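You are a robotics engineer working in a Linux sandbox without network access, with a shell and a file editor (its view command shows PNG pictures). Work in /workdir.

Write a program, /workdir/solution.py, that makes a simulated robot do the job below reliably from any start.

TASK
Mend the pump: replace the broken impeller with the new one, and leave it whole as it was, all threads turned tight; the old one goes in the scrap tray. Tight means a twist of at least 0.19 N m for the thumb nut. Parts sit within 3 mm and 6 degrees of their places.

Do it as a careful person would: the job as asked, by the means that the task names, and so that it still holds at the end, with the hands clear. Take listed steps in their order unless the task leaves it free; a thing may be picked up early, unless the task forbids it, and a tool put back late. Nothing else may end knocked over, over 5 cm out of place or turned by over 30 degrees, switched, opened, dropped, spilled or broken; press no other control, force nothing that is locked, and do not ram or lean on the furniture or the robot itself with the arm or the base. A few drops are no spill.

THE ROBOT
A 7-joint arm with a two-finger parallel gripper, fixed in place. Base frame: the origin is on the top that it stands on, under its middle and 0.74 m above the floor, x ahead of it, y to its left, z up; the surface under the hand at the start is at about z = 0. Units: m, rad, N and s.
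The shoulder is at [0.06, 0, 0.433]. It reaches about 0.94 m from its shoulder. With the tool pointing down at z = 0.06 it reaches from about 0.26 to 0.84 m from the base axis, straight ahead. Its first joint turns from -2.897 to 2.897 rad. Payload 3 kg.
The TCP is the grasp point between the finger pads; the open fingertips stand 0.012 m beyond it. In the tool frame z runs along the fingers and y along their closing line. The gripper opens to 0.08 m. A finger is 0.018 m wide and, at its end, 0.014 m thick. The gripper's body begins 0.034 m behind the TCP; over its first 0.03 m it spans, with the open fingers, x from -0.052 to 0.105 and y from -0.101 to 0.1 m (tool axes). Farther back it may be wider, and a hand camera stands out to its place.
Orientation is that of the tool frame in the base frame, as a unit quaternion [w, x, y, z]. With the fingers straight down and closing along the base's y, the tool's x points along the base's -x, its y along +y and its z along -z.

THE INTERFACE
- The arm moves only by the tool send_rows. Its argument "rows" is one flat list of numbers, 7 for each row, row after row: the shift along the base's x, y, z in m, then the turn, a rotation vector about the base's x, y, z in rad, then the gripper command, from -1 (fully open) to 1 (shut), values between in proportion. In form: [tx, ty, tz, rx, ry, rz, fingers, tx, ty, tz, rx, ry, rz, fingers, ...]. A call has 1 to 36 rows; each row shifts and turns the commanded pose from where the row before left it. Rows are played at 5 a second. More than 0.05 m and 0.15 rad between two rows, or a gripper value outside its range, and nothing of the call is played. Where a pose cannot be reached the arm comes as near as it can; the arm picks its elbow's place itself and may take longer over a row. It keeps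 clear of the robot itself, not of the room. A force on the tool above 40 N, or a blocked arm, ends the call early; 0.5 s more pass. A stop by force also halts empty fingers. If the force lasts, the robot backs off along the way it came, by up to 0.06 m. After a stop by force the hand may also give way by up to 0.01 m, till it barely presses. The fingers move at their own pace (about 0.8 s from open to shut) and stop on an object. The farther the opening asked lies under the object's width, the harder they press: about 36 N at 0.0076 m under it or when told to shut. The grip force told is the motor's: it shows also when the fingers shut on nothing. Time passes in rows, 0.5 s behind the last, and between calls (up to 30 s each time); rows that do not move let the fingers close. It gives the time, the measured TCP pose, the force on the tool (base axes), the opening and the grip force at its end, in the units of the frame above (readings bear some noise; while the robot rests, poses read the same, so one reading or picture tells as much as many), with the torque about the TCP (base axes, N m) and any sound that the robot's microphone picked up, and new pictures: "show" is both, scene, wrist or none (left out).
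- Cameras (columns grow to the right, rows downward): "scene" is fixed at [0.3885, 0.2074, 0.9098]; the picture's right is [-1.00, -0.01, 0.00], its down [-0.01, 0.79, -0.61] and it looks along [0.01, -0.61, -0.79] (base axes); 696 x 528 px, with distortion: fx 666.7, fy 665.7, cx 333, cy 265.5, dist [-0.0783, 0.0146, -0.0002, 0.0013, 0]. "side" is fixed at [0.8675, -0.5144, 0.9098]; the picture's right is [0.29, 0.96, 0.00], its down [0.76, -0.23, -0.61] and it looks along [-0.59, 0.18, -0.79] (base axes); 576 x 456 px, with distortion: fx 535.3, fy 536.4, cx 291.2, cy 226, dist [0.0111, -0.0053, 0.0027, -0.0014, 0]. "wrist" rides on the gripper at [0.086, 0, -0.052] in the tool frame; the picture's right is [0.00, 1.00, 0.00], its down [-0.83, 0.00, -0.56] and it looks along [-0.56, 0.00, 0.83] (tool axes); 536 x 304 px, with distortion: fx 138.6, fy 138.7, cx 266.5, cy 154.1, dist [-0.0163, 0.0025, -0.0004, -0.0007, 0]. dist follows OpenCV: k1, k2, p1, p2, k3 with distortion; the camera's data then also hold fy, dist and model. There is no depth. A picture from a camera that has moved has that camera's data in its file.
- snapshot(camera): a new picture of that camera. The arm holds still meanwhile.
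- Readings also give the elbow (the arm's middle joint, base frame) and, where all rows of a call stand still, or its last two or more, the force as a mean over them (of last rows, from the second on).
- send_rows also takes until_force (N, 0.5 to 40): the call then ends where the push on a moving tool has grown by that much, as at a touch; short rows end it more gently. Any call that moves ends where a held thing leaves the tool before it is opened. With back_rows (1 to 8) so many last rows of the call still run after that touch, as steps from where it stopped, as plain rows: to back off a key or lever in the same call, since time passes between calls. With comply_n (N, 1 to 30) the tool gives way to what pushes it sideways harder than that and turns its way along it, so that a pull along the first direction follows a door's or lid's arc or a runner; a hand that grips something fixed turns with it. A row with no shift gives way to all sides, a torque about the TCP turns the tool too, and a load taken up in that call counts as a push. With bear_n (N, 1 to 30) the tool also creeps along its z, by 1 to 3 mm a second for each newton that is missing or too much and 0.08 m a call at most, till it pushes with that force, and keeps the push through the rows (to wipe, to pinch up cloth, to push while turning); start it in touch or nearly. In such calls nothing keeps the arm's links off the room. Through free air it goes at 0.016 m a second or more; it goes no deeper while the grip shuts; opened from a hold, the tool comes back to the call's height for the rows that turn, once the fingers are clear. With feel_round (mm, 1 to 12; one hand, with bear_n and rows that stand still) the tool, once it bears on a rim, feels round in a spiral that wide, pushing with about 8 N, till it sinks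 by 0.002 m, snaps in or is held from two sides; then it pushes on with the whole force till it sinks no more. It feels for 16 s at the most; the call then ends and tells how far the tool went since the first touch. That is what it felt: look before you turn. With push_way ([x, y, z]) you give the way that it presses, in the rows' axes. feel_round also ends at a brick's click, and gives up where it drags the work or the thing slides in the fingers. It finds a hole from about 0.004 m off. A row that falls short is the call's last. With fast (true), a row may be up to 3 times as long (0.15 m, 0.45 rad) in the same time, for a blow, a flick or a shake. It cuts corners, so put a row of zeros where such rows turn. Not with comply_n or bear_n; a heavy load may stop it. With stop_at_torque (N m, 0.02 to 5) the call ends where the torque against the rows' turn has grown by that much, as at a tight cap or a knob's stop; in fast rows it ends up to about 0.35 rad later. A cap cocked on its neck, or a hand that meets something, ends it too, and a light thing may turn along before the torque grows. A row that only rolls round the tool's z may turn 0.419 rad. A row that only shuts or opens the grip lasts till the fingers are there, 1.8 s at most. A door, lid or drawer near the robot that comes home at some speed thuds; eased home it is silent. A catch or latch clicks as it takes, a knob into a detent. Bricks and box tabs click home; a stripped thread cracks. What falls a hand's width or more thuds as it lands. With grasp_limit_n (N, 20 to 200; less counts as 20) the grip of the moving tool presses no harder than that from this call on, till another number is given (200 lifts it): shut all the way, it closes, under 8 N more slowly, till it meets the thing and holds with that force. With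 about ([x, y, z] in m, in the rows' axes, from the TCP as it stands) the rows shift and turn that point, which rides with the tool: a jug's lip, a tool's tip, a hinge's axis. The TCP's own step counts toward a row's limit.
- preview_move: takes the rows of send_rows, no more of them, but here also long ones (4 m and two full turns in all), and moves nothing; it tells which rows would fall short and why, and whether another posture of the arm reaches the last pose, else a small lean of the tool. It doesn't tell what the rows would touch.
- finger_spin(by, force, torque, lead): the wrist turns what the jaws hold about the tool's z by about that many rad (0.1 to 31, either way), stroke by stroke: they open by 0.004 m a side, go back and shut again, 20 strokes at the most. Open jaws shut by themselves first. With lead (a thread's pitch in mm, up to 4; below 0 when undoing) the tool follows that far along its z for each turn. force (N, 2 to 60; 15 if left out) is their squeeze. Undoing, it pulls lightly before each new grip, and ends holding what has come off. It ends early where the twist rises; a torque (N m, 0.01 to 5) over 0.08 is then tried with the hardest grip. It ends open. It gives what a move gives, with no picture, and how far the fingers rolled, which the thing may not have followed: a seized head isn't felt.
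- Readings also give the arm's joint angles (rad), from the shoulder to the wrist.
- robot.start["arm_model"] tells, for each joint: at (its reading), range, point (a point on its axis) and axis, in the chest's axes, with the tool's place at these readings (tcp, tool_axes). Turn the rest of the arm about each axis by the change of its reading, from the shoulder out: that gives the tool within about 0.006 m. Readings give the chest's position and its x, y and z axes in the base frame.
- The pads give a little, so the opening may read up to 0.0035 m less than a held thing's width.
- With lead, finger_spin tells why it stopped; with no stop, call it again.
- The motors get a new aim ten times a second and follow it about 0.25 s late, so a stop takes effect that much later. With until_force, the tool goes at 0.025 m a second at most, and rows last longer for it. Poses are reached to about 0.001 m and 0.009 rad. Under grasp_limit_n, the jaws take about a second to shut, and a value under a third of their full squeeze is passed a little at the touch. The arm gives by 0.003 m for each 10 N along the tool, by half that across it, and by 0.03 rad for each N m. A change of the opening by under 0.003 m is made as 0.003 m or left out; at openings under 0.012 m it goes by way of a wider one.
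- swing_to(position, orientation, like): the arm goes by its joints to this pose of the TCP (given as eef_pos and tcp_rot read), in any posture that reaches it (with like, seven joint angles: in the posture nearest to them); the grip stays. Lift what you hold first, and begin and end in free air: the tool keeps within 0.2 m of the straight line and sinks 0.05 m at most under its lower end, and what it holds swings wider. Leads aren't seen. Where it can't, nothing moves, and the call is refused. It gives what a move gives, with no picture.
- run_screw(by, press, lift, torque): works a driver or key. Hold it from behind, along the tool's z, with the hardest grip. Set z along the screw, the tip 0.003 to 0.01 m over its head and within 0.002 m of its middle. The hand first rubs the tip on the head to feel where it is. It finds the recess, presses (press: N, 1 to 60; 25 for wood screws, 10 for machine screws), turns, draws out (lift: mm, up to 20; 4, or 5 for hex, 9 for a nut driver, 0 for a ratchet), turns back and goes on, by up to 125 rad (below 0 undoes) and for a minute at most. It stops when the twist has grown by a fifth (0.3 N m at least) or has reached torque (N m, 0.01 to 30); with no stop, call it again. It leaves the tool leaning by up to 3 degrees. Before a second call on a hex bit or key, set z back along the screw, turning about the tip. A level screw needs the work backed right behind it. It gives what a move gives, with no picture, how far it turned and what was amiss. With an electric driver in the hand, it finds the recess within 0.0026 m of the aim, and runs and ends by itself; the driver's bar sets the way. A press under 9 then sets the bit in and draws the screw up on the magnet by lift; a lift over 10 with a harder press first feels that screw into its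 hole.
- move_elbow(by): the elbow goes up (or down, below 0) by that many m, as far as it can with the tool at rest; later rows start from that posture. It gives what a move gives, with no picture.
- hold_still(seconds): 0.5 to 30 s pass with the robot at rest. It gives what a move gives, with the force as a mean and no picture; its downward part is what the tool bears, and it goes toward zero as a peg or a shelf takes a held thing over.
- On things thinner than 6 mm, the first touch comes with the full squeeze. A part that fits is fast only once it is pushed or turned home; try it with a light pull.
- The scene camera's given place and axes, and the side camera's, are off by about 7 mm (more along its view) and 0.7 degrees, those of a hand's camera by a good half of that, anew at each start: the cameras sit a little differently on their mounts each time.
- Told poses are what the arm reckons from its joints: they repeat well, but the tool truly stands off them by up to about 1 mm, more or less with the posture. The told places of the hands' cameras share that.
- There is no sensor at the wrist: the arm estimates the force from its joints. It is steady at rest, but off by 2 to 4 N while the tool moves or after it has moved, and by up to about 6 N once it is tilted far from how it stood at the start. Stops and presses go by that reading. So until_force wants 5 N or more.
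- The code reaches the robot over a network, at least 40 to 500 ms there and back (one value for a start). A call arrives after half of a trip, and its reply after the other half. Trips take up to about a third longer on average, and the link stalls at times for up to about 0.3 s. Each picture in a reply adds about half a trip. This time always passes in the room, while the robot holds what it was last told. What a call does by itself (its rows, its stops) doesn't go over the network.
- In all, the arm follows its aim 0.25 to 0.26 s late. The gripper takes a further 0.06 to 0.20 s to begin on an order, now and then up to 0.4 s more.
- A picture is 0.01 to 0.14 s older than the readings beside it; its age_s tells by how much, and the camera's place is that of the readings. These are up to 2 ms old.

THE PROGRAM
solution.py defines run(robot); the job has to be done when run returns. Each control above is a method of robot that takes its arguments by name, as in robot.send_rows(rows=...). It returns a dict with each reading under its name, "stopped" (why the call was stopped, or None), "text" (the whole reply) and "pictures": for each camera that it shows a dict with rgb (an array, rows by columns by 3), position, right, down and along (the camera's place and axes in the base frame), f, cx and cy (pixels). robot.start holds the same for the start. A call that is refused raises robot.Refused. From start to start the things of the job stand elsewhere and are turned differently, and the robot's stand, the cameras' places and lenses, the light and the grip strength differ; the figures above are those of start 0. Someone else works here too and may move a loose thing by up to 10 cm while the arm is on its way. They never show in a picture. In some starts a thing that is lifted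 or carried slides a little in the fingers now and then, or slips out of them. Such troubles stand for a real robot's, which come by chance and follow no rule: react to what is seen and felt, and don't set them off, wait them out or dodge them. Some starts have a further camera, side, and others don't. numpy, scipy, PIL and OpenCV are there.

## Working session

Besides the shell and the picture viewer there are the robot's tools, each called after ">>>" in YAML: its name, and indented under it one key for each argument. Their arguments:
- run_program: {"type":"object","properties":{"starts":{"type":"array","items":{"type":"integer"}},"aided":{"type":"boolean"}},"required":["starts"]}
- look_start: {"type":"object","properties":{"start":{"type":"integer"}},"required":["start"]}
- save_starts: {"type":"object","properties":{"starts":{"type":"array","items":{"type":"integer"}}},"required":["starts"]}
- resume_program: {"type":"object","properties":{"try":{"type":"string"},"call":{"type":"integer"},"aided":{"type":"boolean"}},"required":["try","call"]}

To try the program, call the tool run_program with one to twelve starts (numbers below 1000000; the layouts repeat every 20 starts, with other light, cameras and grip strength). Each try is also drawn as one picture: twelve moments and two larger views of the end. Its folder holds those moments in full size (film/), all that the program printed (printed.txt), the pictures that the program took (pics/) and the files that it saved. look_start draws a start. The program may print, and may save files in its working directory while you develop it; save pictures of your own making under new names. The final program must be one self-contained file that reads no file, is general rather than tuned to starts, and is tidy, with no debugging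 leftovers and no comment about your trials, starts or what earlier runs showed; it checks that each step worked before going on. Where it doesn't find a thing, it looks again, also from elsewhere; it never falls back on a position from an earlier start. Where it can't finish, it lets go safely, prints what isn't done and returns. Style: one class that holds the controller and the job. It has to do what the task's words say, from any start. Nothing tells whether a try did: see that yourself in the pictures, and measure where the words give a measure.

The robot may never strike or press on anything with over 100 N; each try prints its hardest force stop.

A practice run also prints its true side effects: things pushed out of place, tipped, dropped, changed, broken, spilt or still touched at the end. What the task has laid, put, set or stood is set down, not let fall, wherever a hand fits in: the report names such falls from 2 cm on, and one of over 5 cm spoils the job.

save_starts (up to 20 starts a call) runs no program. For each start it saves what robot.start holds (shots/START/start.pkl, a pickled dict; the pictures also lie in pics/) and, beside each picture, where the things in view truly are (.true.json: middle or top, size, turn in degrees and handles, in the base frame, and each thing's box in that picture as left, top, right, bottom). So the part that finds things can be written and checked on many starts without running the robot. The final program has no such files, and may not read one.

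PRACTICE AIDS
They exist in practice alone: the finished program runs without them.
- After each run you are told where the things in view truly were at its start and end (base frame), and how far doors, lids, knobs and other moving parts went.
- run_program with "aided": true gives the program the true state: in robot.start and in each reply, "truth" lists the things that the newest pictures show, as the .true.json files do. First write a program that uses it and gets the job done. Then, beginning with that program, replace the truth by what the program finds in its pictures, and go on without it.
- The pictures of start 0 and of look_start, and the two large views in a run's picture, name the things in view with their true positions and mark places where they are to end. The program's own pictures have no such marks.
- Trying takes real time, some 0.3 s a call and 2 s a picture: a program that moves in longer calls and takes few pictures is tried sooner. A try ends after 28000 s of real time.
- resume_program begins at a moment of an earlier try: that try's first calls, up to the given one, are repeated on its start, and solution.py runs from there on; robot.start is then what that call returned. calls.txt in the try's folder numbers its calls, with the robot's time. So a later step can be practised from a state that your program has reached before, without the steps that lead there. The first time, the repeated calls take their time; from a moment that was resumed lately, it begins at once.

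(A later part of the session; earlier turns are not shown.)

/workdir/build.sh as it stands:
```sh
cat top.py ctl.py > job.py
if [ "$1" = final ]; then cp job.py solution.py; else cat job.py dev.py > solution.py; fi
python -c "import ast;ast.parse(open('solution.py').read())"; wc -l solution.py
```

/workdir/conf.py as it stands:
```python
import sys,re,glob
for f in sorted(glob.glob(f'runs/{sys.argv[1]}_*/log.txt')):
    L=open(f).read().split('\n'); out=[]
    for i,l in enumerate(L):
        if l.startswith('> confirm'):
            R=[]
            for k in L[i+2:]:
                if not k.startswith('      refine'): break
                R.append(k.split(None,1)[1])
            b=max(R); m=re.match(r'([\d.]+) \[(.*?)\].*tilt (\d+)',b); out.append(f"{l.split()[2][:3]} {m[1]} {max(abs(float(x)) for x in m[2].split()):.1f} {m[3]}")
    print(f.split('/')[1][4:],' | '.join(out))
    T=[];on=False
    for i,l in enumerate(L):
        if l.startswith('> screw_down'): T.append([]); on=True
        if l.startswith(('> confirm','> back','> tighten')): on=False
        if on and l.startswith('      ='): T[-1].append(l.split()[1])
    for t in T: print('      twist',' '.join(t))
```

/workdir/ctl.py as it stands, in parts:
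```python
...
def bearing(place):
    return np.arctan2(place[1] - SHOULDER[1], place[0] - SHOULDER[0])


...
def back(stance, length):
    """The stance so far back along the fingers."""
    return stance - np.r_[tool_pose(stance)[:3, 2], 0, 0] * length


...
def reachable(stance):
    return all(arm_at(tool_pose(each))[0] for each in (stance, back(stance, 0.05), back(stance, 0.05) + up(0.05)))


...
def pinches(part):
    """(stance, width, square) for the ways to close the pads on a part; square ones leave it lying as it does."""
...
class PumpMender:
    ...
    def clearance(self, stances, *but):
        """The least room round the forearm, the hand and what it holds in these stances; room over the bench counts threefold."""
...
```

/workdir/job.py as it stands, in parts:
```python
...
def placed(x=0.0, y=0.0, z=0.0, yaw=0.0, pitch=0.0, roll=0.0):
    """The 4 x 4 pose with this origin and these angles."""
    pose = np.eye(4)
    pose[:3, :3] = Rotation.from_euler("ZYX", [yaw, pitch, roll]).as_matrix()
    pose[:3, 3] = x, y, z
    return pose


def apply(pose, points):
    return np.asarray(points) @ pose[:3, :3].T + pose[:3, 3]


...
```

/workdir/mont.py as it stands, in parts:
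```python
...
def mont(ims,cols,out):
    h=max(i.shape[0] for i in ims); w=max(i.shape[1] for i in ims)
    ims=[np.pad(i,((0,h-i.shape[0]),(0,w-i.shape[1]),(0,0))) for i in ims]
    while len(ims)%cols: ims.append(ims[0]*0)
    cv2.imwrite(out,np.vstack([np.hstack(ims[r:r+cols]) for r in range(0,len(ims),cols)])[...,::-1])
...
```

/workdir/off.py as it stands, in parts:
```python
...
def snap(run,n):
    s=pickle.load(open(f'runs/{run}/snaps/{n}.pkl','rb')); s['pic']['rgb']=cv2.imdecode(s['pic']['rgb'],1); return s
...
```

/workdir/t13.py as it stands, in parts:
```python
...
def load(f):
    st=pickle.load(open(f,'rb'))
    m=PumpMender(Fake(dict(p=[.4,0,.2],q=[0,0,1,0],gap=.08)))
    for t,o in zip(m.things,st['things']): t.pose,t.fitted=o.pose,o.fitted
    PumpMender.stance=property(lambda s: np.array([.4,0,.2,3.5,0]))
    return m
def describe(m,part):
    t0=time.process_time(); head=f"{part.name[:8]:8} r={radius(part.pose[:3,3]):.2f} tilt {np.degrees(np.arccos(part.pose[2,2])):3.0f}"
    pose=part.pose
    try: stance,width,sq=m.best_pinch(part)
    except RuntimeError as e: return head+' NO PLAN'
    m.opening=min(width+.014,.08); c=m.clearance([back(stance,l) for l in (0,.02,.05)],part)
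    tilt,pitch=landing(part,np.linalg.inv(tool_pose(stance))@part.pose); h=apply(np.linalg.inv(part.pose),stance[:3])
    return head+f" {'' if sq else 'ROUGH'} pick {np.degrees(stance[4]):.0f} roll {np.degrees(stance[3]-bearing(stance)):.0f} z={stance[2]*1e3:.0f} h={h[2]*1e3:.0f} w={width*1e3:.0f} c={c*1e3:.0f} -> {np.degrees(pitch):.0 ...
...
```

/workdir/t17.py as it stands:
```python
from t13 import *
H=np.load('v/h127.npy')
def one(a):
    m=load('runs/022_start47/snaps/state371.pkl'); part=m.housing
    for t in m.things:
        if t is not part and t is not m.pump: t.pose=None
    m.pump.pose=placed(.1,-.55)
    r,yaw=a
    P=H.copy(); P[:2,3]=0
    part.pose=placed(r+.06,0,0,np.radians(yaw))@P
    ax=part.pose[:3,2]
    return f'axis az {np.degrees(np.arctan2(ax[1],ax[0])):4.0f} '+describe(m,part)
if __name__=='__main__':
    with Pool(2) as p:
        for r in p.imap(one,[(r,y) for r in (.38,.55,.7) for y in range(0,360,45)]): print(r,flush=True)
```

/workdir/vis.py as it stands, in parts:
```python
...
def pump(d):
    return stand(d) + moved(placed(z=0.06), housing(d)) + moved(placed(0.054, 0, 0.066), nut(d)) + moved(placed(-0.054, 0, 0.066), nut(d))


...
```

```bash
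cd /workdir; ls runs/022_start43/snaps/state*; grep -n "set_right\|no room\|tumbled" runs/022_start43/log.txt | head -20; (time python t13.py 022) 2>&1 | tail -50
```

```text
runs/022_start43/snaps/state105.pkl
runs/022_start43/snaps/state160.pkl
runs/022_start43/snaps/state176.pkl
runs/022_start43/snaps/state192.pkl
runs/022_start43/snaps/state208.pkl
runs/022_start43/snaps/state219.pkl
runs/022_start43/snaps/state221.pkl
runs/022_start43/snaps/state247.pkl
runs/022_start43/snaps/state25.pkl
runs/022_start43/snaps/state258.pkl
runs/022_start43/snaps/state259.pkl
runs/022_start43/snaps/state268.pkl
runs/022_start43/snaps/state270.pkl
runs/022_start43/snaps/state281.pkl
runs/022_start43/snaps/state283.pkl
runs/022_start43/snaps/state294.pkl
runs/022_start43/snaps/state296.pkl
runs/022_start43/snaps/state307.pkl
runs/022_start43/snaps/state309.pkl
runs/022_start43/snaps/state320.pkl
runs/022_start43/snaps/state322.pkl
runs/022_start43/snaps/state333.pkl
runs/022_start43/snaps/state335.pkl
runs/022_start43/snaps/state346.pkl
runs/022_start43/snaps/state348.pkl
runs/022_start43/snaps/state359.pkl
runs/022_start43/snaps/state361.pkl
runs/022_start43/snaps/state372.pkl
runs/022_start43/snaps/state374.pkl
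runs/022_start43/snaps/state385.pkl
runs/022_start43/snaps/state387.pkl
runs/022_start43/snaps/state398.pkl
runs/022_start43/snaps/state74.pkl
runs/022_start43/snaps/state76.pkl
runs/022_start43/snaps/state87.pkl
146:      tumbled 0.48 (0.0891,0.5580,0.0092,-9.3) tilt 83
148:> set_right thumb nut
431:      tumbled 0.58 (0.5900,0.4737,-0.0001,176.0) tilt 0
505:      tumbled 0.47 (0.3253,0.5187,0.0268,9.8) tilt 107
507:> set_right thumb nut
508:! set_right thumb nut the thumb nut leaves no room for the fingers
509:! refit thumb nut the thumb nut leaves no room for the fingers
510:! tighten thumb nut the thumb nut leaves no room for the fingers
531:      tumbled 0.48 (0.3253,0.5189,0.0263,-14.9) tilt 106
533:> set_right thumb nut
534:! set_right thumb nut the thumb nut leaves no room for the fingers
535:! refit thumb nut the thumb nut leaves no room for the fingers
536:! tighten thumb nut the thumb nut leaves no room for the fingers
557:      tumbled 0.43 (0.3253,0.5190,0.0271,-44.1) tilt 106
559:> set_right thumb nut
560:! set_right thumb nut the thumb nut leaves no room for the fingers
561:! refit thumb nut the thumb nut leaves no room for the fingers
562:! tighten thumb nut the thumb nut leaves no room for the fingers
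583:      tumbled 0.47 (0.3252,0.5190,0.0264,-15.1) tilt 106
585:> set_right thumb nut
022_start47/398 housing  r=0.56 tilt 127  pick -40 roll 304 z=34 h=32 w=58 c=7 -> 70 tilt 17  t 6
022_start48/88 thumb nu r=0.40 tilt  84  pick -15 roll 229 z=19 h=44 w=25 c=15 -> 69 tilt 0  t 4
022_start48/168 thumb nu r=0.69 tilt  83  pick -20 roll 297 z=18 h=35 w=25 c=10 -> 63 tilt 0  t 4
022_start48/241 broken i r=0.35 tilt   0  pick 0 roll 181 z=22 h=18 w=14 c=6 -> -0 tilt 0  t 3
022_start49/88 thumb nu r=0.57 tilt  83  pick -25 roll 345 z=18 h=30 w=25 c=8 -> 58 tilt 0  t 4
022_start49/168 thumb nu r=0.62 tilt  82  pick 35 roll 246 z=17 h=36 w=25 c=6 -> -40 tilt 7  t 6
022_start50/86 thumb nu r=0.56 tilt  84  pick 35 roll 209 z=16 h=14 w=16 c=2 -> 50 tilt 69  t 9
022_start50/113 thumb nu r=0.61 tilt  84  pick -15 roll 221 z=18 h=34 w=25 c=4 -> 65 tilt 4  t 5
022_start50/193 thumb nu r=0.51 tilt  84  pick 10 roll 207 z=19 h=39 w=25 c=4 -> -40 tilt 34  t 7
022_start50/218 thumb nu r=0.66 tilt  83  pick -15 roll 250 z=20 h=49 w=25 c=7 -> 68 tilt 0  t 5
022_start50/243 thumb nu r=0.48 tilt  84  pick 5 roll 358 z=18 h=32 w=25 c=6 -> 65 tilt 24  t 8
022_start50/269 thumb nu r=0.65 tilt  84  pick -25 roll 121 z=18 h=35 w=25 c=2 -> 59 tilt 0  t 8
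022_start50/289 thumb nu r=0.68 tilt  83  pick -20 roll 242 z=18 h=35 w=25 c=5 -> 63 tilt 0  t 4
022_start50/331 housing  r=0.79 tilt  90  pick -30 roll 145 z=35 h=35 w=58 c=28 -> 60 tilt 0  t 6
022_start50/427 thumb nu r=0.61 tilt  84  pick -25 roll 144 z=17 h=30 w=25 c=7 -> 59 tilt 0  t 5
022_start50/532 thumb nu r=0.52 tilt  84  pick -30 roll 256 z=17 h=36 w=25 c=7 -> 54 tilt 0  t 4
022_start52/87 thumb nu r=0.48 tilt  84  pick -15 roll 204 z=20 h=49 w=25 c=17 -> 69 tilt 0  t 5
022_start52/92 thumb nu r=0.48 tilt  84  pick -15 roll 204 z=20 h=49 w=25 c=17 -> 69 tilt 0  t 5
022_start52/173 thumb nu r=0.49 tilt  84  pick -15 roll 342 z=15 h=9 w=16 c=3 -> 10 tilt 59  t 11
022_start52/200 thumb nu r=0.40 tilt  83  pick 20 roll 219 z=18 h=35 w=25 c=4 -> -40 tilt 23  t 6
022_start52/228 thumb nu r=0.73 tilt  83  pick -25 roll 280 z=18 h=45 w=25 c=7 -> 58 tilt 0  t 6
022_start53/188 new impe r=0.61 tilt 125  pick -15 roll 263 z=25 h=-0 w=40 c=3 -> 55 tilt 55  t 3
022_start53/237 new impe r=0.58 tilt 125  pick -10 roll 219 z=25 h=-1 w=39 c=6 -> 55 tilt 60  t 3
022_start53/265 new impe r=0.55 tilt 125  pick -20 roll 236 z=22 h=5 w=39 c=3 -> 55 tilt 50  t 2
022_start53/316 new impe r=0.61 tilt 114  pick -15 roll 197 z=24 h=1 w=39 c=3 -> 50 tilt 49  t 2
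022_start53/466 thumb nu r=0.43 tilt  84  pick -25 roll 305 z=17 h=30 w=25 c=8 -> 59 tilt 0  t 5
022_start54/87 thumb nu r=0.28 tilt 180  pick -35 roll 111 z=23 h=27 w=25 c=5 -> 50 tilt 95  t 10
022_start54/116 thumb nu r=0.47 tilt  84  pick 0 roll 291 z=17 h=18 w=16 c=7 -> 55 tilt 29  t 9
022_start54/143 thumb nu r=0.40 tilt  83  pick -10 roll 238 z=19 h=39 w=25 c=6 -> 70 tilt 3  t 5
022_start54/222 thumb nu r=0.58 tilt  84  pick -15 roll 195 z=19 h=44 w=25 c=7 -> 69 tilt 0  t 4
022_start54/272 new impe r=0.24 tilt   0  pick 0 roll 335 z=17 h=17 w=41 c=9 -> -4 tilt 2  t 3
022_start54/317 new impe r=0.44 tilt  12  pick 5 roll 235 z=82 h=18 w=42 c=9 -> -5 tilt 6  t 3
022_start54/354 new impe r=0.45 tilt 124 ROUGH pick 0 roll 102 z=17 h=7 w=38 c=14 -> 50 tilt 93  t 5
022_start54/381 new impe r=0.48 tilt 125  pick -25 roll 280 z=22 h=6 w=39 c=7 -> 55 tilt 45  t 2
022_start56/205 housing  r=0.45 tilt  90  pick 35 roll 102 z=35 h=40 w=58 c=7 -> -45 tilt 10  t 7
022_start56/285 thumb nu r=0.44 tilt  84  pick 35 roll 255 z=18 h=46 w=25 c=10 -> -45 tilt 4  t 5
022_start56/324 thumb nu r=0.45 tilt  83  pick 5 roll 325 z=16 h=12 w=16 c=5 -> 50 tilt 38  t 10
022_start56/352 thumb nu r=0.49 tilt  84  pick -15 roll 216 z=18 h=34 w=25 c=4 -> 65 tilt 4  t 6
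022_start56/401 thumb nu r=0.47 tilt  82  pick -20 roll 113 z=17 h=30 w=25 c=8 -> 62 tilt 0  t 5
022_start56/419 thumb nu r=0.47 tilt  83  pick -20 roll 111 z=18 h=35 w=25 c=12 -> 63 tilt 0  t 5
022_start57/87 thumb nu r=0.59 tilt  83  pick -10 roll 244 z=18 h=34 w=25 c=5 -> 65 tilt 8  t 6
022_start57/177 thumb nu r=0.54 tilt  83  pick -20 roll 197 z=18 h=30 w=25 c=5 -> 60 tilt 3  t 5
022_start57/218 housing  r=0.64 tilt 126  pick 30 roll 319 z=20 h=56 w=29 c=7 -> -45 tilt 51  t 7
022_start57/317 new impe r=0.42 tilt 125 ROUGH pick 0 roll 92 z=17 h=7 w=38 c=5 -> 50 tilt 93  t 4
022_start57/346 new impe r=0.67 tilt 124  pick 30 roll 349 z=17 h=7 w=39 c=5 -> -30 tilt 64  t 3
022_start57/420 thumb nu r=0.48 tilt  84  pick 50 roll 216 z=16 h=37 w=25 c=5 -> -34 tilt 0  t 4

real	4m16.114s
user	8m15.988s
sys	0m8.474s
```

```bash
cd /workdir; sed -n 503,508p runs/022_start43/log.txt | cut -c1-250; cat > t18.py <<'E'
from t13 import *
import re
m=load('runs/022_start43/snaps/state258.pkl')
for t in m.things: print(t.name,t.fitted,None if t.pose is None else t.pose[:3,3].round(3))
E
python t18.py; grep -n "^#26[0-9] snap\|^#25[0-9] snap" runs/022_start43/log.txt
```

```text
#268 snap wrist
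      clumps [(0.32, [0.309, 0.522, 0.024]), (0.09, [0.324, 0.467, 0.108]), (0.08, [0.254, 0.532, 0.108])]
      tumbled 0.47 (0.3253,0.5187,0.0268,9.8) tilt 107
      truth [('thumb nut', [0.299, 0.638, 0.025], 0), ('thumb nut', [0.305, 0.524, 0.02], 108)]
> set_right thumb nut
! set_right thumb nut the thumb nut leaves no room for the fingers
pump False [0.359 0.489 0.   ]
scrap tray False [0.104 0.322 0.   ]
leaflet False [0.635 0.274 0.   ]
thumb nut False None
thumb nut False [0.297 0.639 0.   ]
housing True [0.359 0.489 0.061]
broken impeller False [0.105 0.33  0.005]
new impeller True [0.358 0.489 0.064]
476:#253 snap wrist
493:#260 snap scene
494:#261 snap wrist
495:#262 snap side
499:#264 snap wrist
501:#266 snap wrist
503:#268 snap wrist
```

```bash
cd /workdir; cat > t18.py <<'E'
from t13 import *
m=load('runs/022_start43/snaps/state258.pkl'); part=m.nuts[0]
foot=np.array([.3253,.5187,.0268]); ax=np.array([.305,.524,.02])-foot; 
way=np.arctan2(ax[1],ax[0]); part.pose=placed(*foot,way,np.radians(107))
print(np.degrees(way), apply(np.linalg.inv(m.pump.pose),[foot,apply(part.pose,(0,0,.048))]).round(3))
print(describe(m,part))
O=[]
for st,w,sq in pinches(part):
    m.opening=min(w+.014,.08)
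    O.append((m.clearance([back(st,l) for l in (0,.02,.05)],part),st,w,sq,reachable(st)))
O.sort(key=lambda o:-o[0])
for c,st,w,sq,r in O[:14]: print(f'{c*1e3:.1f} pick {np.degrees(st[4]):.0f} roll {np.degrees(st[3]-bearing(st)):.0f} h {apply(np.linalg.inv(part.pose),st[:3])[2]*1e3:.0f} z {st[2]*1e3:.0f} w {w*1e3:.0f} {sq} {r}')
ims=[]
for n in (264,266,268):
    s=snap('022_start43',n); ims.append(cv2.resize(s['pic']['rgb'],None,fx=2,fy=2))
mont(ims,1,'v/a.png')
E
python t18.py
```

```text
165.36763698414862 [[ 0.002 -0.045  0.027]
 [ 0.025 -0.084  0.013]]
thumb nu r=0.58 tilt 107 ROUGH pick 35 roll 249 z=21 h=38 w=33 c=3 -> -40 tilt 44  t 56
4.0 pick 30 roll 248 h 48 z 18 w 34 False True
3.7 pick 40 roll 250 h 29 z 24 w 42 False False
3.4 pick 35 roll 249 h 38 z 21 w 33 False True
3.1 pick 45 roll 250 h 24 z 25 w 43 False False
2.8 pick 40 roll 250 h 24 z 25 w 42 False False
2.5 pick 50 roll 252 h 5 z 30 w 34 False False
2.5 pick 35 roll 250 h 23 z 25 w 42 False True
2.3 pick 40 roll 251 h 19 z 26 w 43 False False
2.1 pick 45 roll 250 h 29 z 23 w 42 False False
1.9 pick 35 roll 248 h 43 z 19 w 31 False True
1.8 pick 55 roll 252 h 5 z 30 w 35 False False
1.8 pick 50 roll 278 h 50 z 17 w 25 True False
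1.4 pick 45 roll 250 h 19 z 26 w 44 False False
1.4 pick 40 roll 251 h 9 z 29 w 32 False False
```

View /workdir/v/a.png

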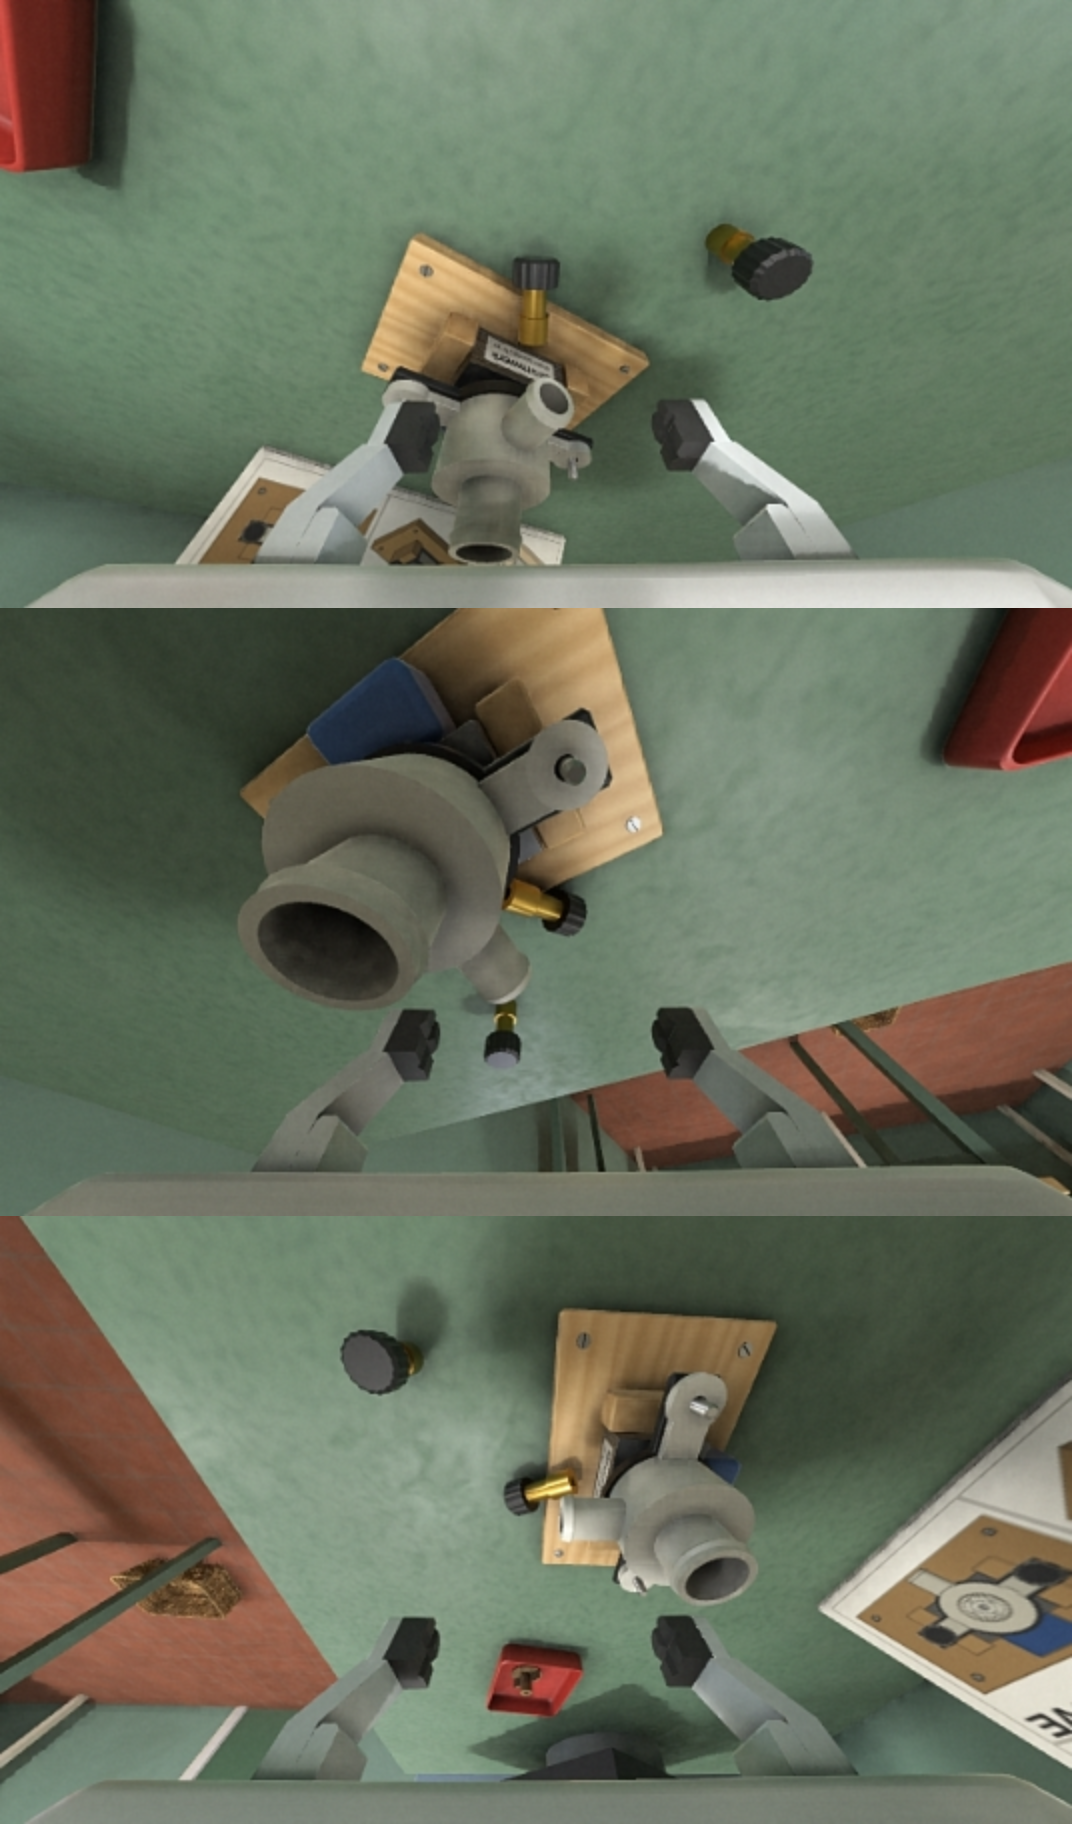

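```bash
cd /workdir; sh build.sh
```

```text
1294 solution.py
```

>>> run_program:
  starts: [60,61,62,63,64,65,66,67,68,69,70,71]
  aided: true

```text
start 60: the program ran to its end; ended at 759 s after 380 calls; force stops 0; side effects: none; picture: runs/025_start60/film.png
truly, at the start (base frame, m): new impeller middle [0.48, -0.314, 0.013], turned 127.0 degrees; pump housing middle [0.427, -0.421, 0.09], turned 135.0 degrees; thumb nut middle [0.455, -0.47, 0.091], turned 135.0 degrees; thumb nut middle [0.379, -0.393, 0.091], turned 135.0 degrees; scrap top [0.114, -0.214, 0.004], turned 124.0 degrees
truly, at the end (base frame, m): new impeller middle [0.417, -0.432, 0.077], turned 42.0 degrees; pump housing middle [0.427, -0.422, 0.09], turned 135.0 degrees; thumb nut middle [0.455, -0.47, 0.091], turned 69.0 degrees; thumb nut middle [0.379, -0.393, 0.091], turned 39.0 degrees; broken impeller middle [0.116, -0.222, 0.017], turned -145.0 degrees; scrap top [0.114, -0.214, 0.004], turned 124.0 degrees; leaflet middle [0.274, -0.672, 0.133], turned 130.0 degrees
Mishap: the housing slipped out of the fingers.
Mishap: the thumb nut is not between the fingers.
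The pump is mended.

start 61: the program ran to its end; ended at 653 s after 354 calls; force stops 0; side effects: none; picture: runs/025_start61/film.png
truly, at the start (base frame, m): new impeller middle [0.387, 0.311, 0.013], turned 56.0 degrees; pump housing middle [0.563, 0.286, 0.09], turned -135.0 degrees; thumb nut middle [0.611, 0.314, 0.091], turned -135.0 degrees; thumb nut middle [0.535, 0.238, 0.091], turned -135.0 degrees; scrap top [0.425, 0.121, 0.004], turned -122.0 degrees; scrap tray middle [0.425, 0.121, 0.013], turned -122.0 degrees; leaflet middle [0.695, -0.002, 0.133], turned -139.0 degrees
truly, at the end (base frame, m): new impeller middle [0.572, 0.276, 0.077], turned 48.0 degrees; pump housing middle [0.563, 0.286, 0.09], turned -135.0 degrees; thumb nut middle [0.611, 0.314, 0.091], turned 172.0 degrees; thumb nut middle [0.535, 0.238, 0.091], turned 147.0 degrees; broken impeller middle [0.432, 0.122, 0.017], turned -137.0 degrees; scrap top [0.425, 0.121, 0.004], turned -122.0 degrees; leaflet middle [0.695, -0.002, 0.133], turned -139.0 degrees; scrap tray middle [0.425, 0.121, 0.013], turned -122.0 degrees
The pump is mended.

start 62: the program ran to its end; ended at 847 s after 430 calls; force stops 0; side effects: none; picture: runs/025_start62/film.png
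truly, at the start (base frame, m): new impeller middle [0.217, -0.316, 0.013], turned 126.0 degrees; pump housing middle [0.321, -0.457, 0.09], turned 135.0 degrees; thumb nut middle [0.349, -0.505, 0.091], turned 135.0 degrees; thumb nut middle [0.273, -0.429, 0.091], turned 135.0 degrees; scrap top [0.005, -0.274, 0.004], turned 124.0 degrees; leaflet middle [0.097, -0.669, 0.133], turned 150.0 degrees; scrap tray middle [0.005, -0.274, 0.013], turned 124.0 degrees
truly, at the end (base frame, m): new impeller middle [0.311, -0.466, 0.077], turned 135.0 degrees; pump housing middle [0.32, -0.456, 0.09], turned 135.0 degrees; thumb nut middle [0.349, -0.505, 0.091], turned 126.0 degrees; thumb nut middle [0.273, -0.429, 0.091], turned 124.0 degrees; broken impeller middle [0.002, -0.281, 0.017], turned 109.0 degrees; scrap top [0.005, -0.274, 0.004], turned 124.0 degrees; leaflet middle [0.097, -0.669, 0.133], turned 150.0 degrees
Mishap: the thumb nut slipped out of the fingers.
Mishap: the thumb nut slipped out of the fingers.
Mishap: the thumb nut is not between the fingers.
The pump is mended.

start 63: the program ran to its end; ended at 656 s after 383 calls; force stops 0; side effects: none; picture: runs/025_start63/film.png
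truly, at the start (base frame, m): new impeller middle [0.189, 0.413, 0.013], turned 115.0 degrees; pump housing middle [0.351, 0.498, 0.09], turned -135.0 degrees; thumb nut middle [0.399, 0.526, 0.091], turned -135.0 degrees; thumb nut middle [0.322, 0.45, 0.091], turned -135.0 degrees; scrap top [0.107, 0.321, 0.004], turned -147.0 degrees; leaflet middle [0.649, 0.264, 0.133], turned -141.0 degrees
truly, at the end (base frame, m): new impeller middle [0.361, 0.487, 0.077], turned 40.0 degrees; pump housing middle [0.35, 0.498, 0.09], turned -135.0 degrees; thumb nut middle [0.399, 0.526, 0.091], turned 145.0 degrees; thumb nut middle [0.322, 0.45, 0.091], turned 110.0 degrees; broken impeller middle [0.109, 0.328, 0.017], turned -21.0 degrees; scrap top [0.107, 0.321, 0.004], turned -147.0 degrees; leaflet middle [0.649, 0.264, 0.133], turned -141.0 degrees
The pump is mended.

start 64: the program ran to its end; ended at 669 s after 408 calls; force stops 0; side effects: none; picture: runs/025_start64/film.png
truly, at the start (base frame, m): new impeller middle [0.466, 0.122, 0.013], turned 177.0 degrees; pump housing middle [0.563, 0.286, 0.09], turned -135.0 degrees; thumb nut middle [0.611, 0.314, 0.091], turned -135.0 degrees; thumb nut middle [0.535, 0.238, 0.091], turned -135.0 degrees; scrap top [0.354, -0.007, 0.004], turned -133.0 degrees; scrap tray middle [0.354, -0.007, 0.013], turned -133.0 degrees; leaflet middle [0.808, 0.083, 0.133], turned -145.0 degrees
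truly, at the end (base frame, m): new impeller middle [0.573, 0.276, 0.077], turned 139.0 degrees; pump housing middle [0.563, 0.286, 0.09], turned -135.0 degrees; thumb nut middle [0.611, 0.314, 0.091], turned -135.0 degrees; thumb nut middle [0.535, 0.238, 0.091], turned 148.0 degrees; broken impeller middle [0.362, -0.007, 0.017], turned -155.0 degrees; scrap top [0.354, -0.007, 0.004], turned -133.0 degrees; leaflet middle [0.808, 0.083, 0.133], turned -145.0 degrees
Mishap: the new impeller is not where it was.
The pump is mended.

start 65: the program ran to its end; ended at 815 s after 420 calls; force stops 0; side effects: none; picture: runs/025_start65/film.png
truly, at the start (base frame, m): new impeller middle [0.345, -0.329, 0.013], turned 151.0 degrees; pump housing middle [0.25, -0.457, 0.09], turned 135.0 degrees; thumb nut middle [0.279, -0.505, 0.091], turned 135.0 degrees; thumb nut middle [0.202, -0.429, 0.091], turned 135.0 degrees; scrap top [0.032, -0.205, 0.004], turned 140.0 degrees; leaflet middle [0.044, -0.648, 0.133], turned 116.0 degrees; scrap tray middle [0.032, -0.205, 0.013], turned 140.0 degrees
truly, at the end (base frame, m): new impeller middle [0.241, -0.467, 0.077], turned -45.0 degrees; pump housing middle [0.251, -0.457, 0.09], turned 135.0 degrees; thumb nut middle [0.279, -0.505, 0.091], turned 59.0 degrees; thumb nut middle [0.202, -0.429, 0.091], turned 54.0 degrees; broken impeller middle [0.032, -0.211, 0.017], turned -123.0 degrees; scrap top [0.032, -0.205, 0.004], turned 140.0 degrees; leaflet middle [0.044, -0.648, 0.133], turned 116.0 degrees
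Mishap: the new impeller slipped out of the fingers.
The pump is mended.

start 66: the program ran to its end; ended at 1254 s after 616 calls; force stops 0; side effects: none; picture: runs/025_start66/film.png
truly, at the start (base frame, m): new impeller middle [0.484, -0.298, 0.013], turned -60.0 degrees; pump housing middle [0.5, -0.096, 0.09], turned 180.0 degrees; thumb nut middle [0.554, -0.11, 0.091], turned 180.0 degrees; thumb nut middle [0.446, -0.11, 0.091], turned 180.0 degrees; scrap top [0.186, -0.181, 0.004], turned 146.0 degrees; scrap tray middle [0.186, -0.181, 0.013], turned 146.0 degrees; leaflet middle [0.507, -0.486, 0.133], turned 175.0 degrees
truly, at the end (base frame, m): new impeller middle [0.5, -0.11, 0.077], turned -90.0 degrees; pump housing middle [0.501, -0.096, 0.09], turned 180.0 degrees; thumb nut middle [0.554, -0.11, 0.091], turned 114.0 degrees; thumb nut middle [0.446, -0.11, 0.091], turned 92.0 degrees; broken impeller middle [0.188, -0.187, 0.017], turned 148.0 degrees; scrap top [0.186, -0.181, 0.004], turned 146.0 degrees; leaflet middle [0.507, -0.486, 0.133], turned 175.0 degrees
Mishap: the thumb nut slipped out of the fingers.
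Mishap: the thumb nut slipped out of the fingers.
Mishap: the thumb nut slipped out of the fingers.
Mishap: the thumb nut is not as it was put.
Mishap: the thumb nut slipped out of the fingers.
The pump is mended.

start 67: the program ran to its end; ended at 620 s after 373 calls; force stops 0; side effects: none; picture: runs/025_start67/film.png
truly, at the start (base frame, m): new impeller middle [0.553, -0.227, 0.013], turned -51.0 degrees; pump housing middle [0.5, -0.096, 0.09], turned -180.0 degrees; thumb nut middle [0.554, -0.11, 0.091], turned -180.0 degrees; thumb nut middle [0.446, -0.11, 0.091], turned -180.0 degrees; broken impeller middle [0.5, -0.11, 0.077], turned -180.0 degrees; scrap top [0.252, -0.105, 0.004], turned 44.0 degrees; scrap tray middle [0.252, -0.105, 0.013], turned 44.0 degrees
truly, at the end (base frame, m): new impeller middle [0.5, -0.11, 0.077], turned -90.0 degrees; pump housing middle [0.5, -0.096, 0.09], turned -180.0 degrees; thumb nut middle [0.554, -0.11, 0.091], turned 146.0 degrees; thumb nut middle [0.446, -0.11, 0.091], turned 120.0 degrees; broken impeller middle [0.258, -0.11, 0.017], turned -162.0 degrees; scrap top [0.252, -0.105, 0.004], turned 44.0 degrees; scrap tray middle [0.252, -0.105, 0.013], turned 44.0 degrees
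Mishap: the new impeller is not between the fingers.
The pump is mended.

start 68: the program ran to its end; ended at 615 s after 353 calls; force stops 0; side effects: none; picture: runs/025_start68/film.png
truly, at the start (base frame, m): new impeller middle [0.335, -0.324, 0.013], turned -176.0 degrees; pump housing middle [0.321, -0.457, 0.09], turned 135.0 degrees; thumb nut middle [0.349, -0.505, 0.091], turned 135.0 degrees; thumb nut middle [0.273, -0.429, 0.091], turned 135.0 degrees; scrap top [0.126, -0.341, 0.004], turned 101.0 degrees; leaflet middle [0.141, -0.722, 0.133], turned 130.0 degrees; scrap tray middle [0.126, -0.341, 0.013], turned 101.0 degrees
truly, at the end (base frame, m): new impeller middle [0.311, -0.467, 0.077], turned -135.0 degrees; pump housing middle [0.321, -0.456, 0.09], turned 135.0 degrees; thumb nut middle [0.349, -0.505, 0.091], turned 81.0 degrees; thumb nut middle [0.273, -0.429, 0.091], turned 122.0 degrees; broken impeller middle [0.126, -0.35, 0.017], turned 118.0 degrees; scrap top [0.126, -0.341, 0.004], turned 101.0 degrees; leaflet middle [0.141, -0.722, 0.133], turned 130.0 degrees; scrap tray middle [0.126, -0.341, 0.013], turned 101.0 degrees
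The pump is mended.

start 69: the program ran to its end; ended at 561 s after 351 calls; force stops 0; side effects: none; picture: runs/025_start69/film.png
truly, at the start (base frame, m): new impeller middle [0.302, -0.535, 0.013], turned 169.0 degrees; pump housing middle [0.392, -0.457, 0.09], turned 135.0 degrees; thumb nut middle [0.42, -0.505, 0.091], turned 135.0 degrees; thumb nut middle [0.344, -0.429, 0.091], turned 135.0 degrees; broken impeller middle [0.382, -0.467, 0.077], turned 135.0 degrees; scrap top [0.175, -0.397, 0.004], turned 136.0 degrees; scrap tray middle [0.175, -0.397, 0.013], turned 136.0 degrees; leaflet middle [0.077, -0.595, 0.133], turned 126.0 degrees
truly, at the end (base frame, m): new impeller middle [0.382, -0.467, 0.077], turned 130.0 degrees; pump housing middle [0.392, -0.458, 0.09], turned 135.0 degrees; thumb nut middle [0.42, -0.505, 0.091], turned 63.0 degrees; thumb nut middle [0.344, -0.429, 0.091], turned 39.0 degrees; broken impeller middle [0.177, -0.406, 0.017], turned 99.0 degrees; scrap top [0.175, -0.397, 0.004], turned 136.0 degrees; scrap tray middle [0.175, -0.397, 0.013], turned 136.0 degrees; leaflet middle [0.077, -0.595, 0.133], turned 126.0 degrees
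The pump is mended.

start 70: the program ran to its end; ended at 646 s after 370 calls; force stops 0; side effects: none; picture: runs/025_start70/film.png
truly, at the start (base frame, m): new impeller middle [0.235, -0.379, 0.013], turned 147.0 degrees; pump housing middle [0.392, -0.457, 0.09], turned 135.0 degrees; thumb nut middle [0.42, -0.505, 0.091], turned 135.0 degrees; thumb nut middle [0.344, -0.429, 0.091], turned 135.0 degrees; scrap top [0.27, -0.169, 0.004], turned 124.0 degrees; leaflet middle [0.056, -0.576, 0.133], turned 123.0 degrees
truly, at the end (base frame, m): new impeller middle [0.382, -0.467, 0.077], turned 131.0 degrees; pump housing middle [0.392, -0.456, 0.09], turned 135.0 degrees; thumb nut middle [0.42, -0.505, 0.091], turned 135.0 degrees; thumb nut middle [0.344, -0.429, 0.091], turned 45.0 degrees; broken impeller middle [0.277, -0.175, 0.017], turned 139.0 degrees; scrap top [0.27, -0.169, 0.004], turned 124.0 degrees; leaflet middle [0.056, -0.576, 0.133], turned 123.0 degrees
The pump is mended.

start 71: the program ran to its end; ended at 702 s after 373 calls; force stops 0; side effects: none; picture: runs/025_start71/film.png
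truly, at the start (base frame, m): new impeller middle [0.262, -0.288, 0.013], turned 39.0 degrees; pump housing middle [0.392, -0.457, 0.09], turned 135.0 degrees; thumb nut middle [0.42, -0.505, 0.091], turned 135.0 degrees; thumb nut middle [0.344, -0.429, 0.091], turned 135.0 degrees; scrap top [0.137, -0.202, 0.004], turned 131.0 degrees; scrap tray middle [0.137, -0.202, 0.013], turned 131.0 degrees; leaflet middle [0.127, -0.657, 0.133], turned 123.0 degrees
truly, at the end (base frame, m): new impeller middle [0.382, -0.467, 0.077], turned -42.0 degrees; pump housing middle [0.392, -0.457, 0.09], turned 135.0 degrees; thumb nut middle [0.42, -0.505, 0.091], turned 62.0 degrees; thumb nut middle [0.344, -0.429, 0.091], turned 43.0 degrees; broken impeller middle [0.139, -0.208, 0.017], turned -138.0 degrees; scrap top [0.137, -0.202, 0.004], turned 131.0 degrees; leaflet middle [0.127, -0.657, 0.133], turned 123.0 degrees
Mishap: the new impeller is not where it was.
The pump is mended.
```

```bash
cd /workdir; cp ctl.py ctl_v5.py; python conf.py 025 | cut -c1-220; grep -c "move_elbow\|move_\|swin" runs/025*/log.txt; grep -h "^! " runs/025*/log.txt | sort | uniq -c | sort -rn | head -30
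```

```text
start60 bro 0.51 1.4 0 | new 0.49 0.6 1 | hou 0.44 0.7 0 | thu 0.59 1.2 0 | thu 0.63 0.4 1 | thu 0.68 0.9 0 | thu 0.62 0.4 0
      twist -0.02 0.02 0.06 0.0 0.06 0.03 0.04 0.27 0.47 0.43
      twist 0.01 0.01 -0.05 -0.05 -0.04 0.03 0.09 0.32 0.64 0.38
start61 bro 0.55 1.1 0 | new 0.51 1.4 1 | hou 0.46 0.4 0 | thu 0.57 0.8 0 | thu 0.61 0.6 1 | thu 0.66 0.6 0 | thu 0.62 0.2 0
      twist -0.06 0.02 -0.04 0.01 0.07 -0.01 0.0 0.2 0.38 0.46
      twist -0.1 0.02 0.01 0.0 0.0 0.06 -0.03 0.45 0.3 0.61
start62 bro 0.52 0.5 0 | new 0.54 0.6 1 | hou 0.52 0.4 0 | thu 0.64 0.8 0 | thu 0.62 0.4 1 | thu 0.69 0.5 0 | thu 0.64 0.5 0
      twist 0.14 -0.06 0.05 0.11 0.02 0.16 0.0 -0.01 0.55 0.52
      twist -0.02 0.0 0.03 0.05 -0.02 -0.06 0.02 0.19 0.5 0.38
start63 bro 0.62 1.3 1 | new 0.45 0.4 1 | hou 0.44 1.2 0 | thu 0.61 1.4 0 | thu 0.57 0.6 0 | thu 0.64 0.9 1 | thu 0.64 0.7 1
      twist 0.05 -0.01 -0.03 -0.08 -0.03 -0.04 0.05 0.45 0.26 0.18 0.34 0.5
      twist 0.02 0.05 0.01 0.02 0.02 0.05 -0.02 0.12 0.45 0.29 0.53 0.35
start64 bro 0.44 0.4 0 | new 0.43 1.5 1 | hou 0.32 0.6 0 | thu 0.55 2.7 0 | thu 0.54 2.1 1 | thu 0.62 1.3 0 | thu 0.55 2.2 1
      twist -0.01 0.07 0.05 -0.07 0.03 0.01 -0.02 0.15 0.53 0.54
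      twist 0.09 -0.03 -0.05 -0.02 0.1 -0.03 0.04 0.01 0.46 0.26 0.17 0.09 0.44 0.45
start65 bro 0.55 2.0 1 | new 0.51 0.7 1 | hou 0.44 0.5 0 | thu 0.62 1.1 1 | thu 0.61 0.8 0 | thu 0.67 1.2 1 | thu 0.62 1.0 1
      twist -0.18 0.08 0.09 -0.25 -0.04 0.02 -0.08 -0.08 0.43 0.47
      twist 0.14 -0.01 -0.09 0.09 -0.02 -0.03 -0.09 0.09 0.46 0.57
start66 bro 0.53 1.7 0 | new 0.51 0.5 1 | hou 0.5 0.7 0 | thu 0.64 1.3 0 | thu 0.47 6.9 10 | thu 0.65 0.8 0 | thu 0.64 0.3 0
      twist -0.01 -0.01 0.08 -0.05 0.05 0.06 0.01 -0.06 0.28 0.45 0.48
      twist 0.37 0.51
      twist 0.06 0.09 0.0 -0.03 -0.04 -0.05 0.01 0.23 0.3 0.2 0.42 0.25 0.15 0.29 0.51 0.45
start67 bro 0.5 1.3 0 | new 0.39 0.3 1 | hou 0.34 0.3 0 | thu 0.61 1.7 0 | thu 0.57 1.1 0 | thu 0.63 1.4 1 | thu 0.59 2.2 1
      twist 0.0 -0.01 -0.02 0.01 0.02 -0.03 0.08 -0.04 0.52 0.63
      twist -0.11 -0.1 0.02 0.0 -0.01 -0.11 -0.11 0.1 0.62 0.45
start68 bro 0.52 0.7 0 | new 0.47 1.0 1 | hou 0.45 0.8 0 | thu 0.63 1.5 0 | thu 0.61 1.4 0 | thu 0.68 1.5 0 | thu 0.6 1.1 0
      twist -0.12 -0.04 -0.04 -0.05 0.02 0.11 0.01 0.16 0.39 0.43
      twist 0.01 -0.01 0.15 0.05 0.03 0.05 0.01 0.44 0.51 0.41
start69 bro 0.44 0.6 0 | new 0.51 1.2 1 | hou 0.46 1.1 0 | thu 0.61 1.0 0 | thu 0.63 0.3 0 | thu 0.66 0.7 0 | thu 0.62 0.3 0
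      twist -0.03 -0.03 -0.19 0.19 0.06 -0.04 0.02 0.06 0.34 0.5
      twist -0.13 -0.23 -0.08 0.01 0.03 0.04 -0.13 0.33 0.57 0.61
start70 bro 0.51 0.8 0 | new 0.52 1.1 1 | hou 0.42 0.6 0 | thu 0.65 1.1 0 | thu 0.6 0.7 0 | thu 0.67 0.9 0 | thu 0.67 0.3 0
      twist -0.01 0.0 0.06 0.04 0.02 -0.01 -0.04 0.2 0.54 0.5
      twist -0.01 0.04 0.01 0.0 0.01 -0.04 0.03 0.2 0.29 0.19 0.36 0.4
start71 bro 0.37 1.6 1 | new 0.44 0.7 1 | hou 0.38 0.9 0 | thu 0.59 2.0 0 | thu 0.63 1.9 0 | thu 0.61 1.4 0 | thu 0.63 1.6 0
      twist 0.2 0.06 0.09 0.03 -0.04 0.11 0.03 0.01 0.39 0.48
      twist 0.06 0.04 0.06 -0.04 0.01 0.03 -0.02 0.19 0.55 0.53
runs/025_start60/log.txt:0
runs/025_start61/log.txt:0
runs/025_start62/log.txt:0
runs/025_start63/log.txt:0
runs/025_start64/log.txt:0
runs/025_start65/log.txt:0
runs/025_start66/log.txt:0
runs/025_start67/log.txt:0
runs/025_start68/log.txt:0
runs/025_start69/log.txt:0
runs/025_start70/log.txt:0
runs/025_start71/log.txt:0
      3 ! tighten thumb nut the thumb nut slipped out of the fingers
      3 ! take_off thumb nut the thumb nut slipped out of the fingers
      3 ! refit thumb nut the thumb nut slipped out of the fingers
      3 ! put_down  the thumb nut slipped out of the fingers
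      2 ! tighten thumb nut the thumb nut is not between the fingers
      2 ! slide_on thumb nut the thumb nut slipped out of the fingers
      2 ! set_right thumb nut the thumb nut slipped out of the fingers
      2 ! refit thumb nut the thumb nut is not between the fingers
      2 ! refit new impeller the new impeller is not where it was
      2 ! pick_up thumb nut the thumb nut is not between the fingers
      2 ! pick_up new impeller the new impeller is not where it was
      1 ! tighten thumb nut the thumb nut is not as it was put
      1 ! take_off housing the housing slipped out of the fingers
      1 ! slide_on new impeller the new impeller slipped out of the fingers
      1 ! refit new impeller the new impeller slipped out of the fingers
      1 ! refit new impeller the new impeller is not between the fingers
      1 ! pick_up new impeller the new impeller is not between the fingers
      1 ! confirm thumb nut the thumb nut is not as it was put
```

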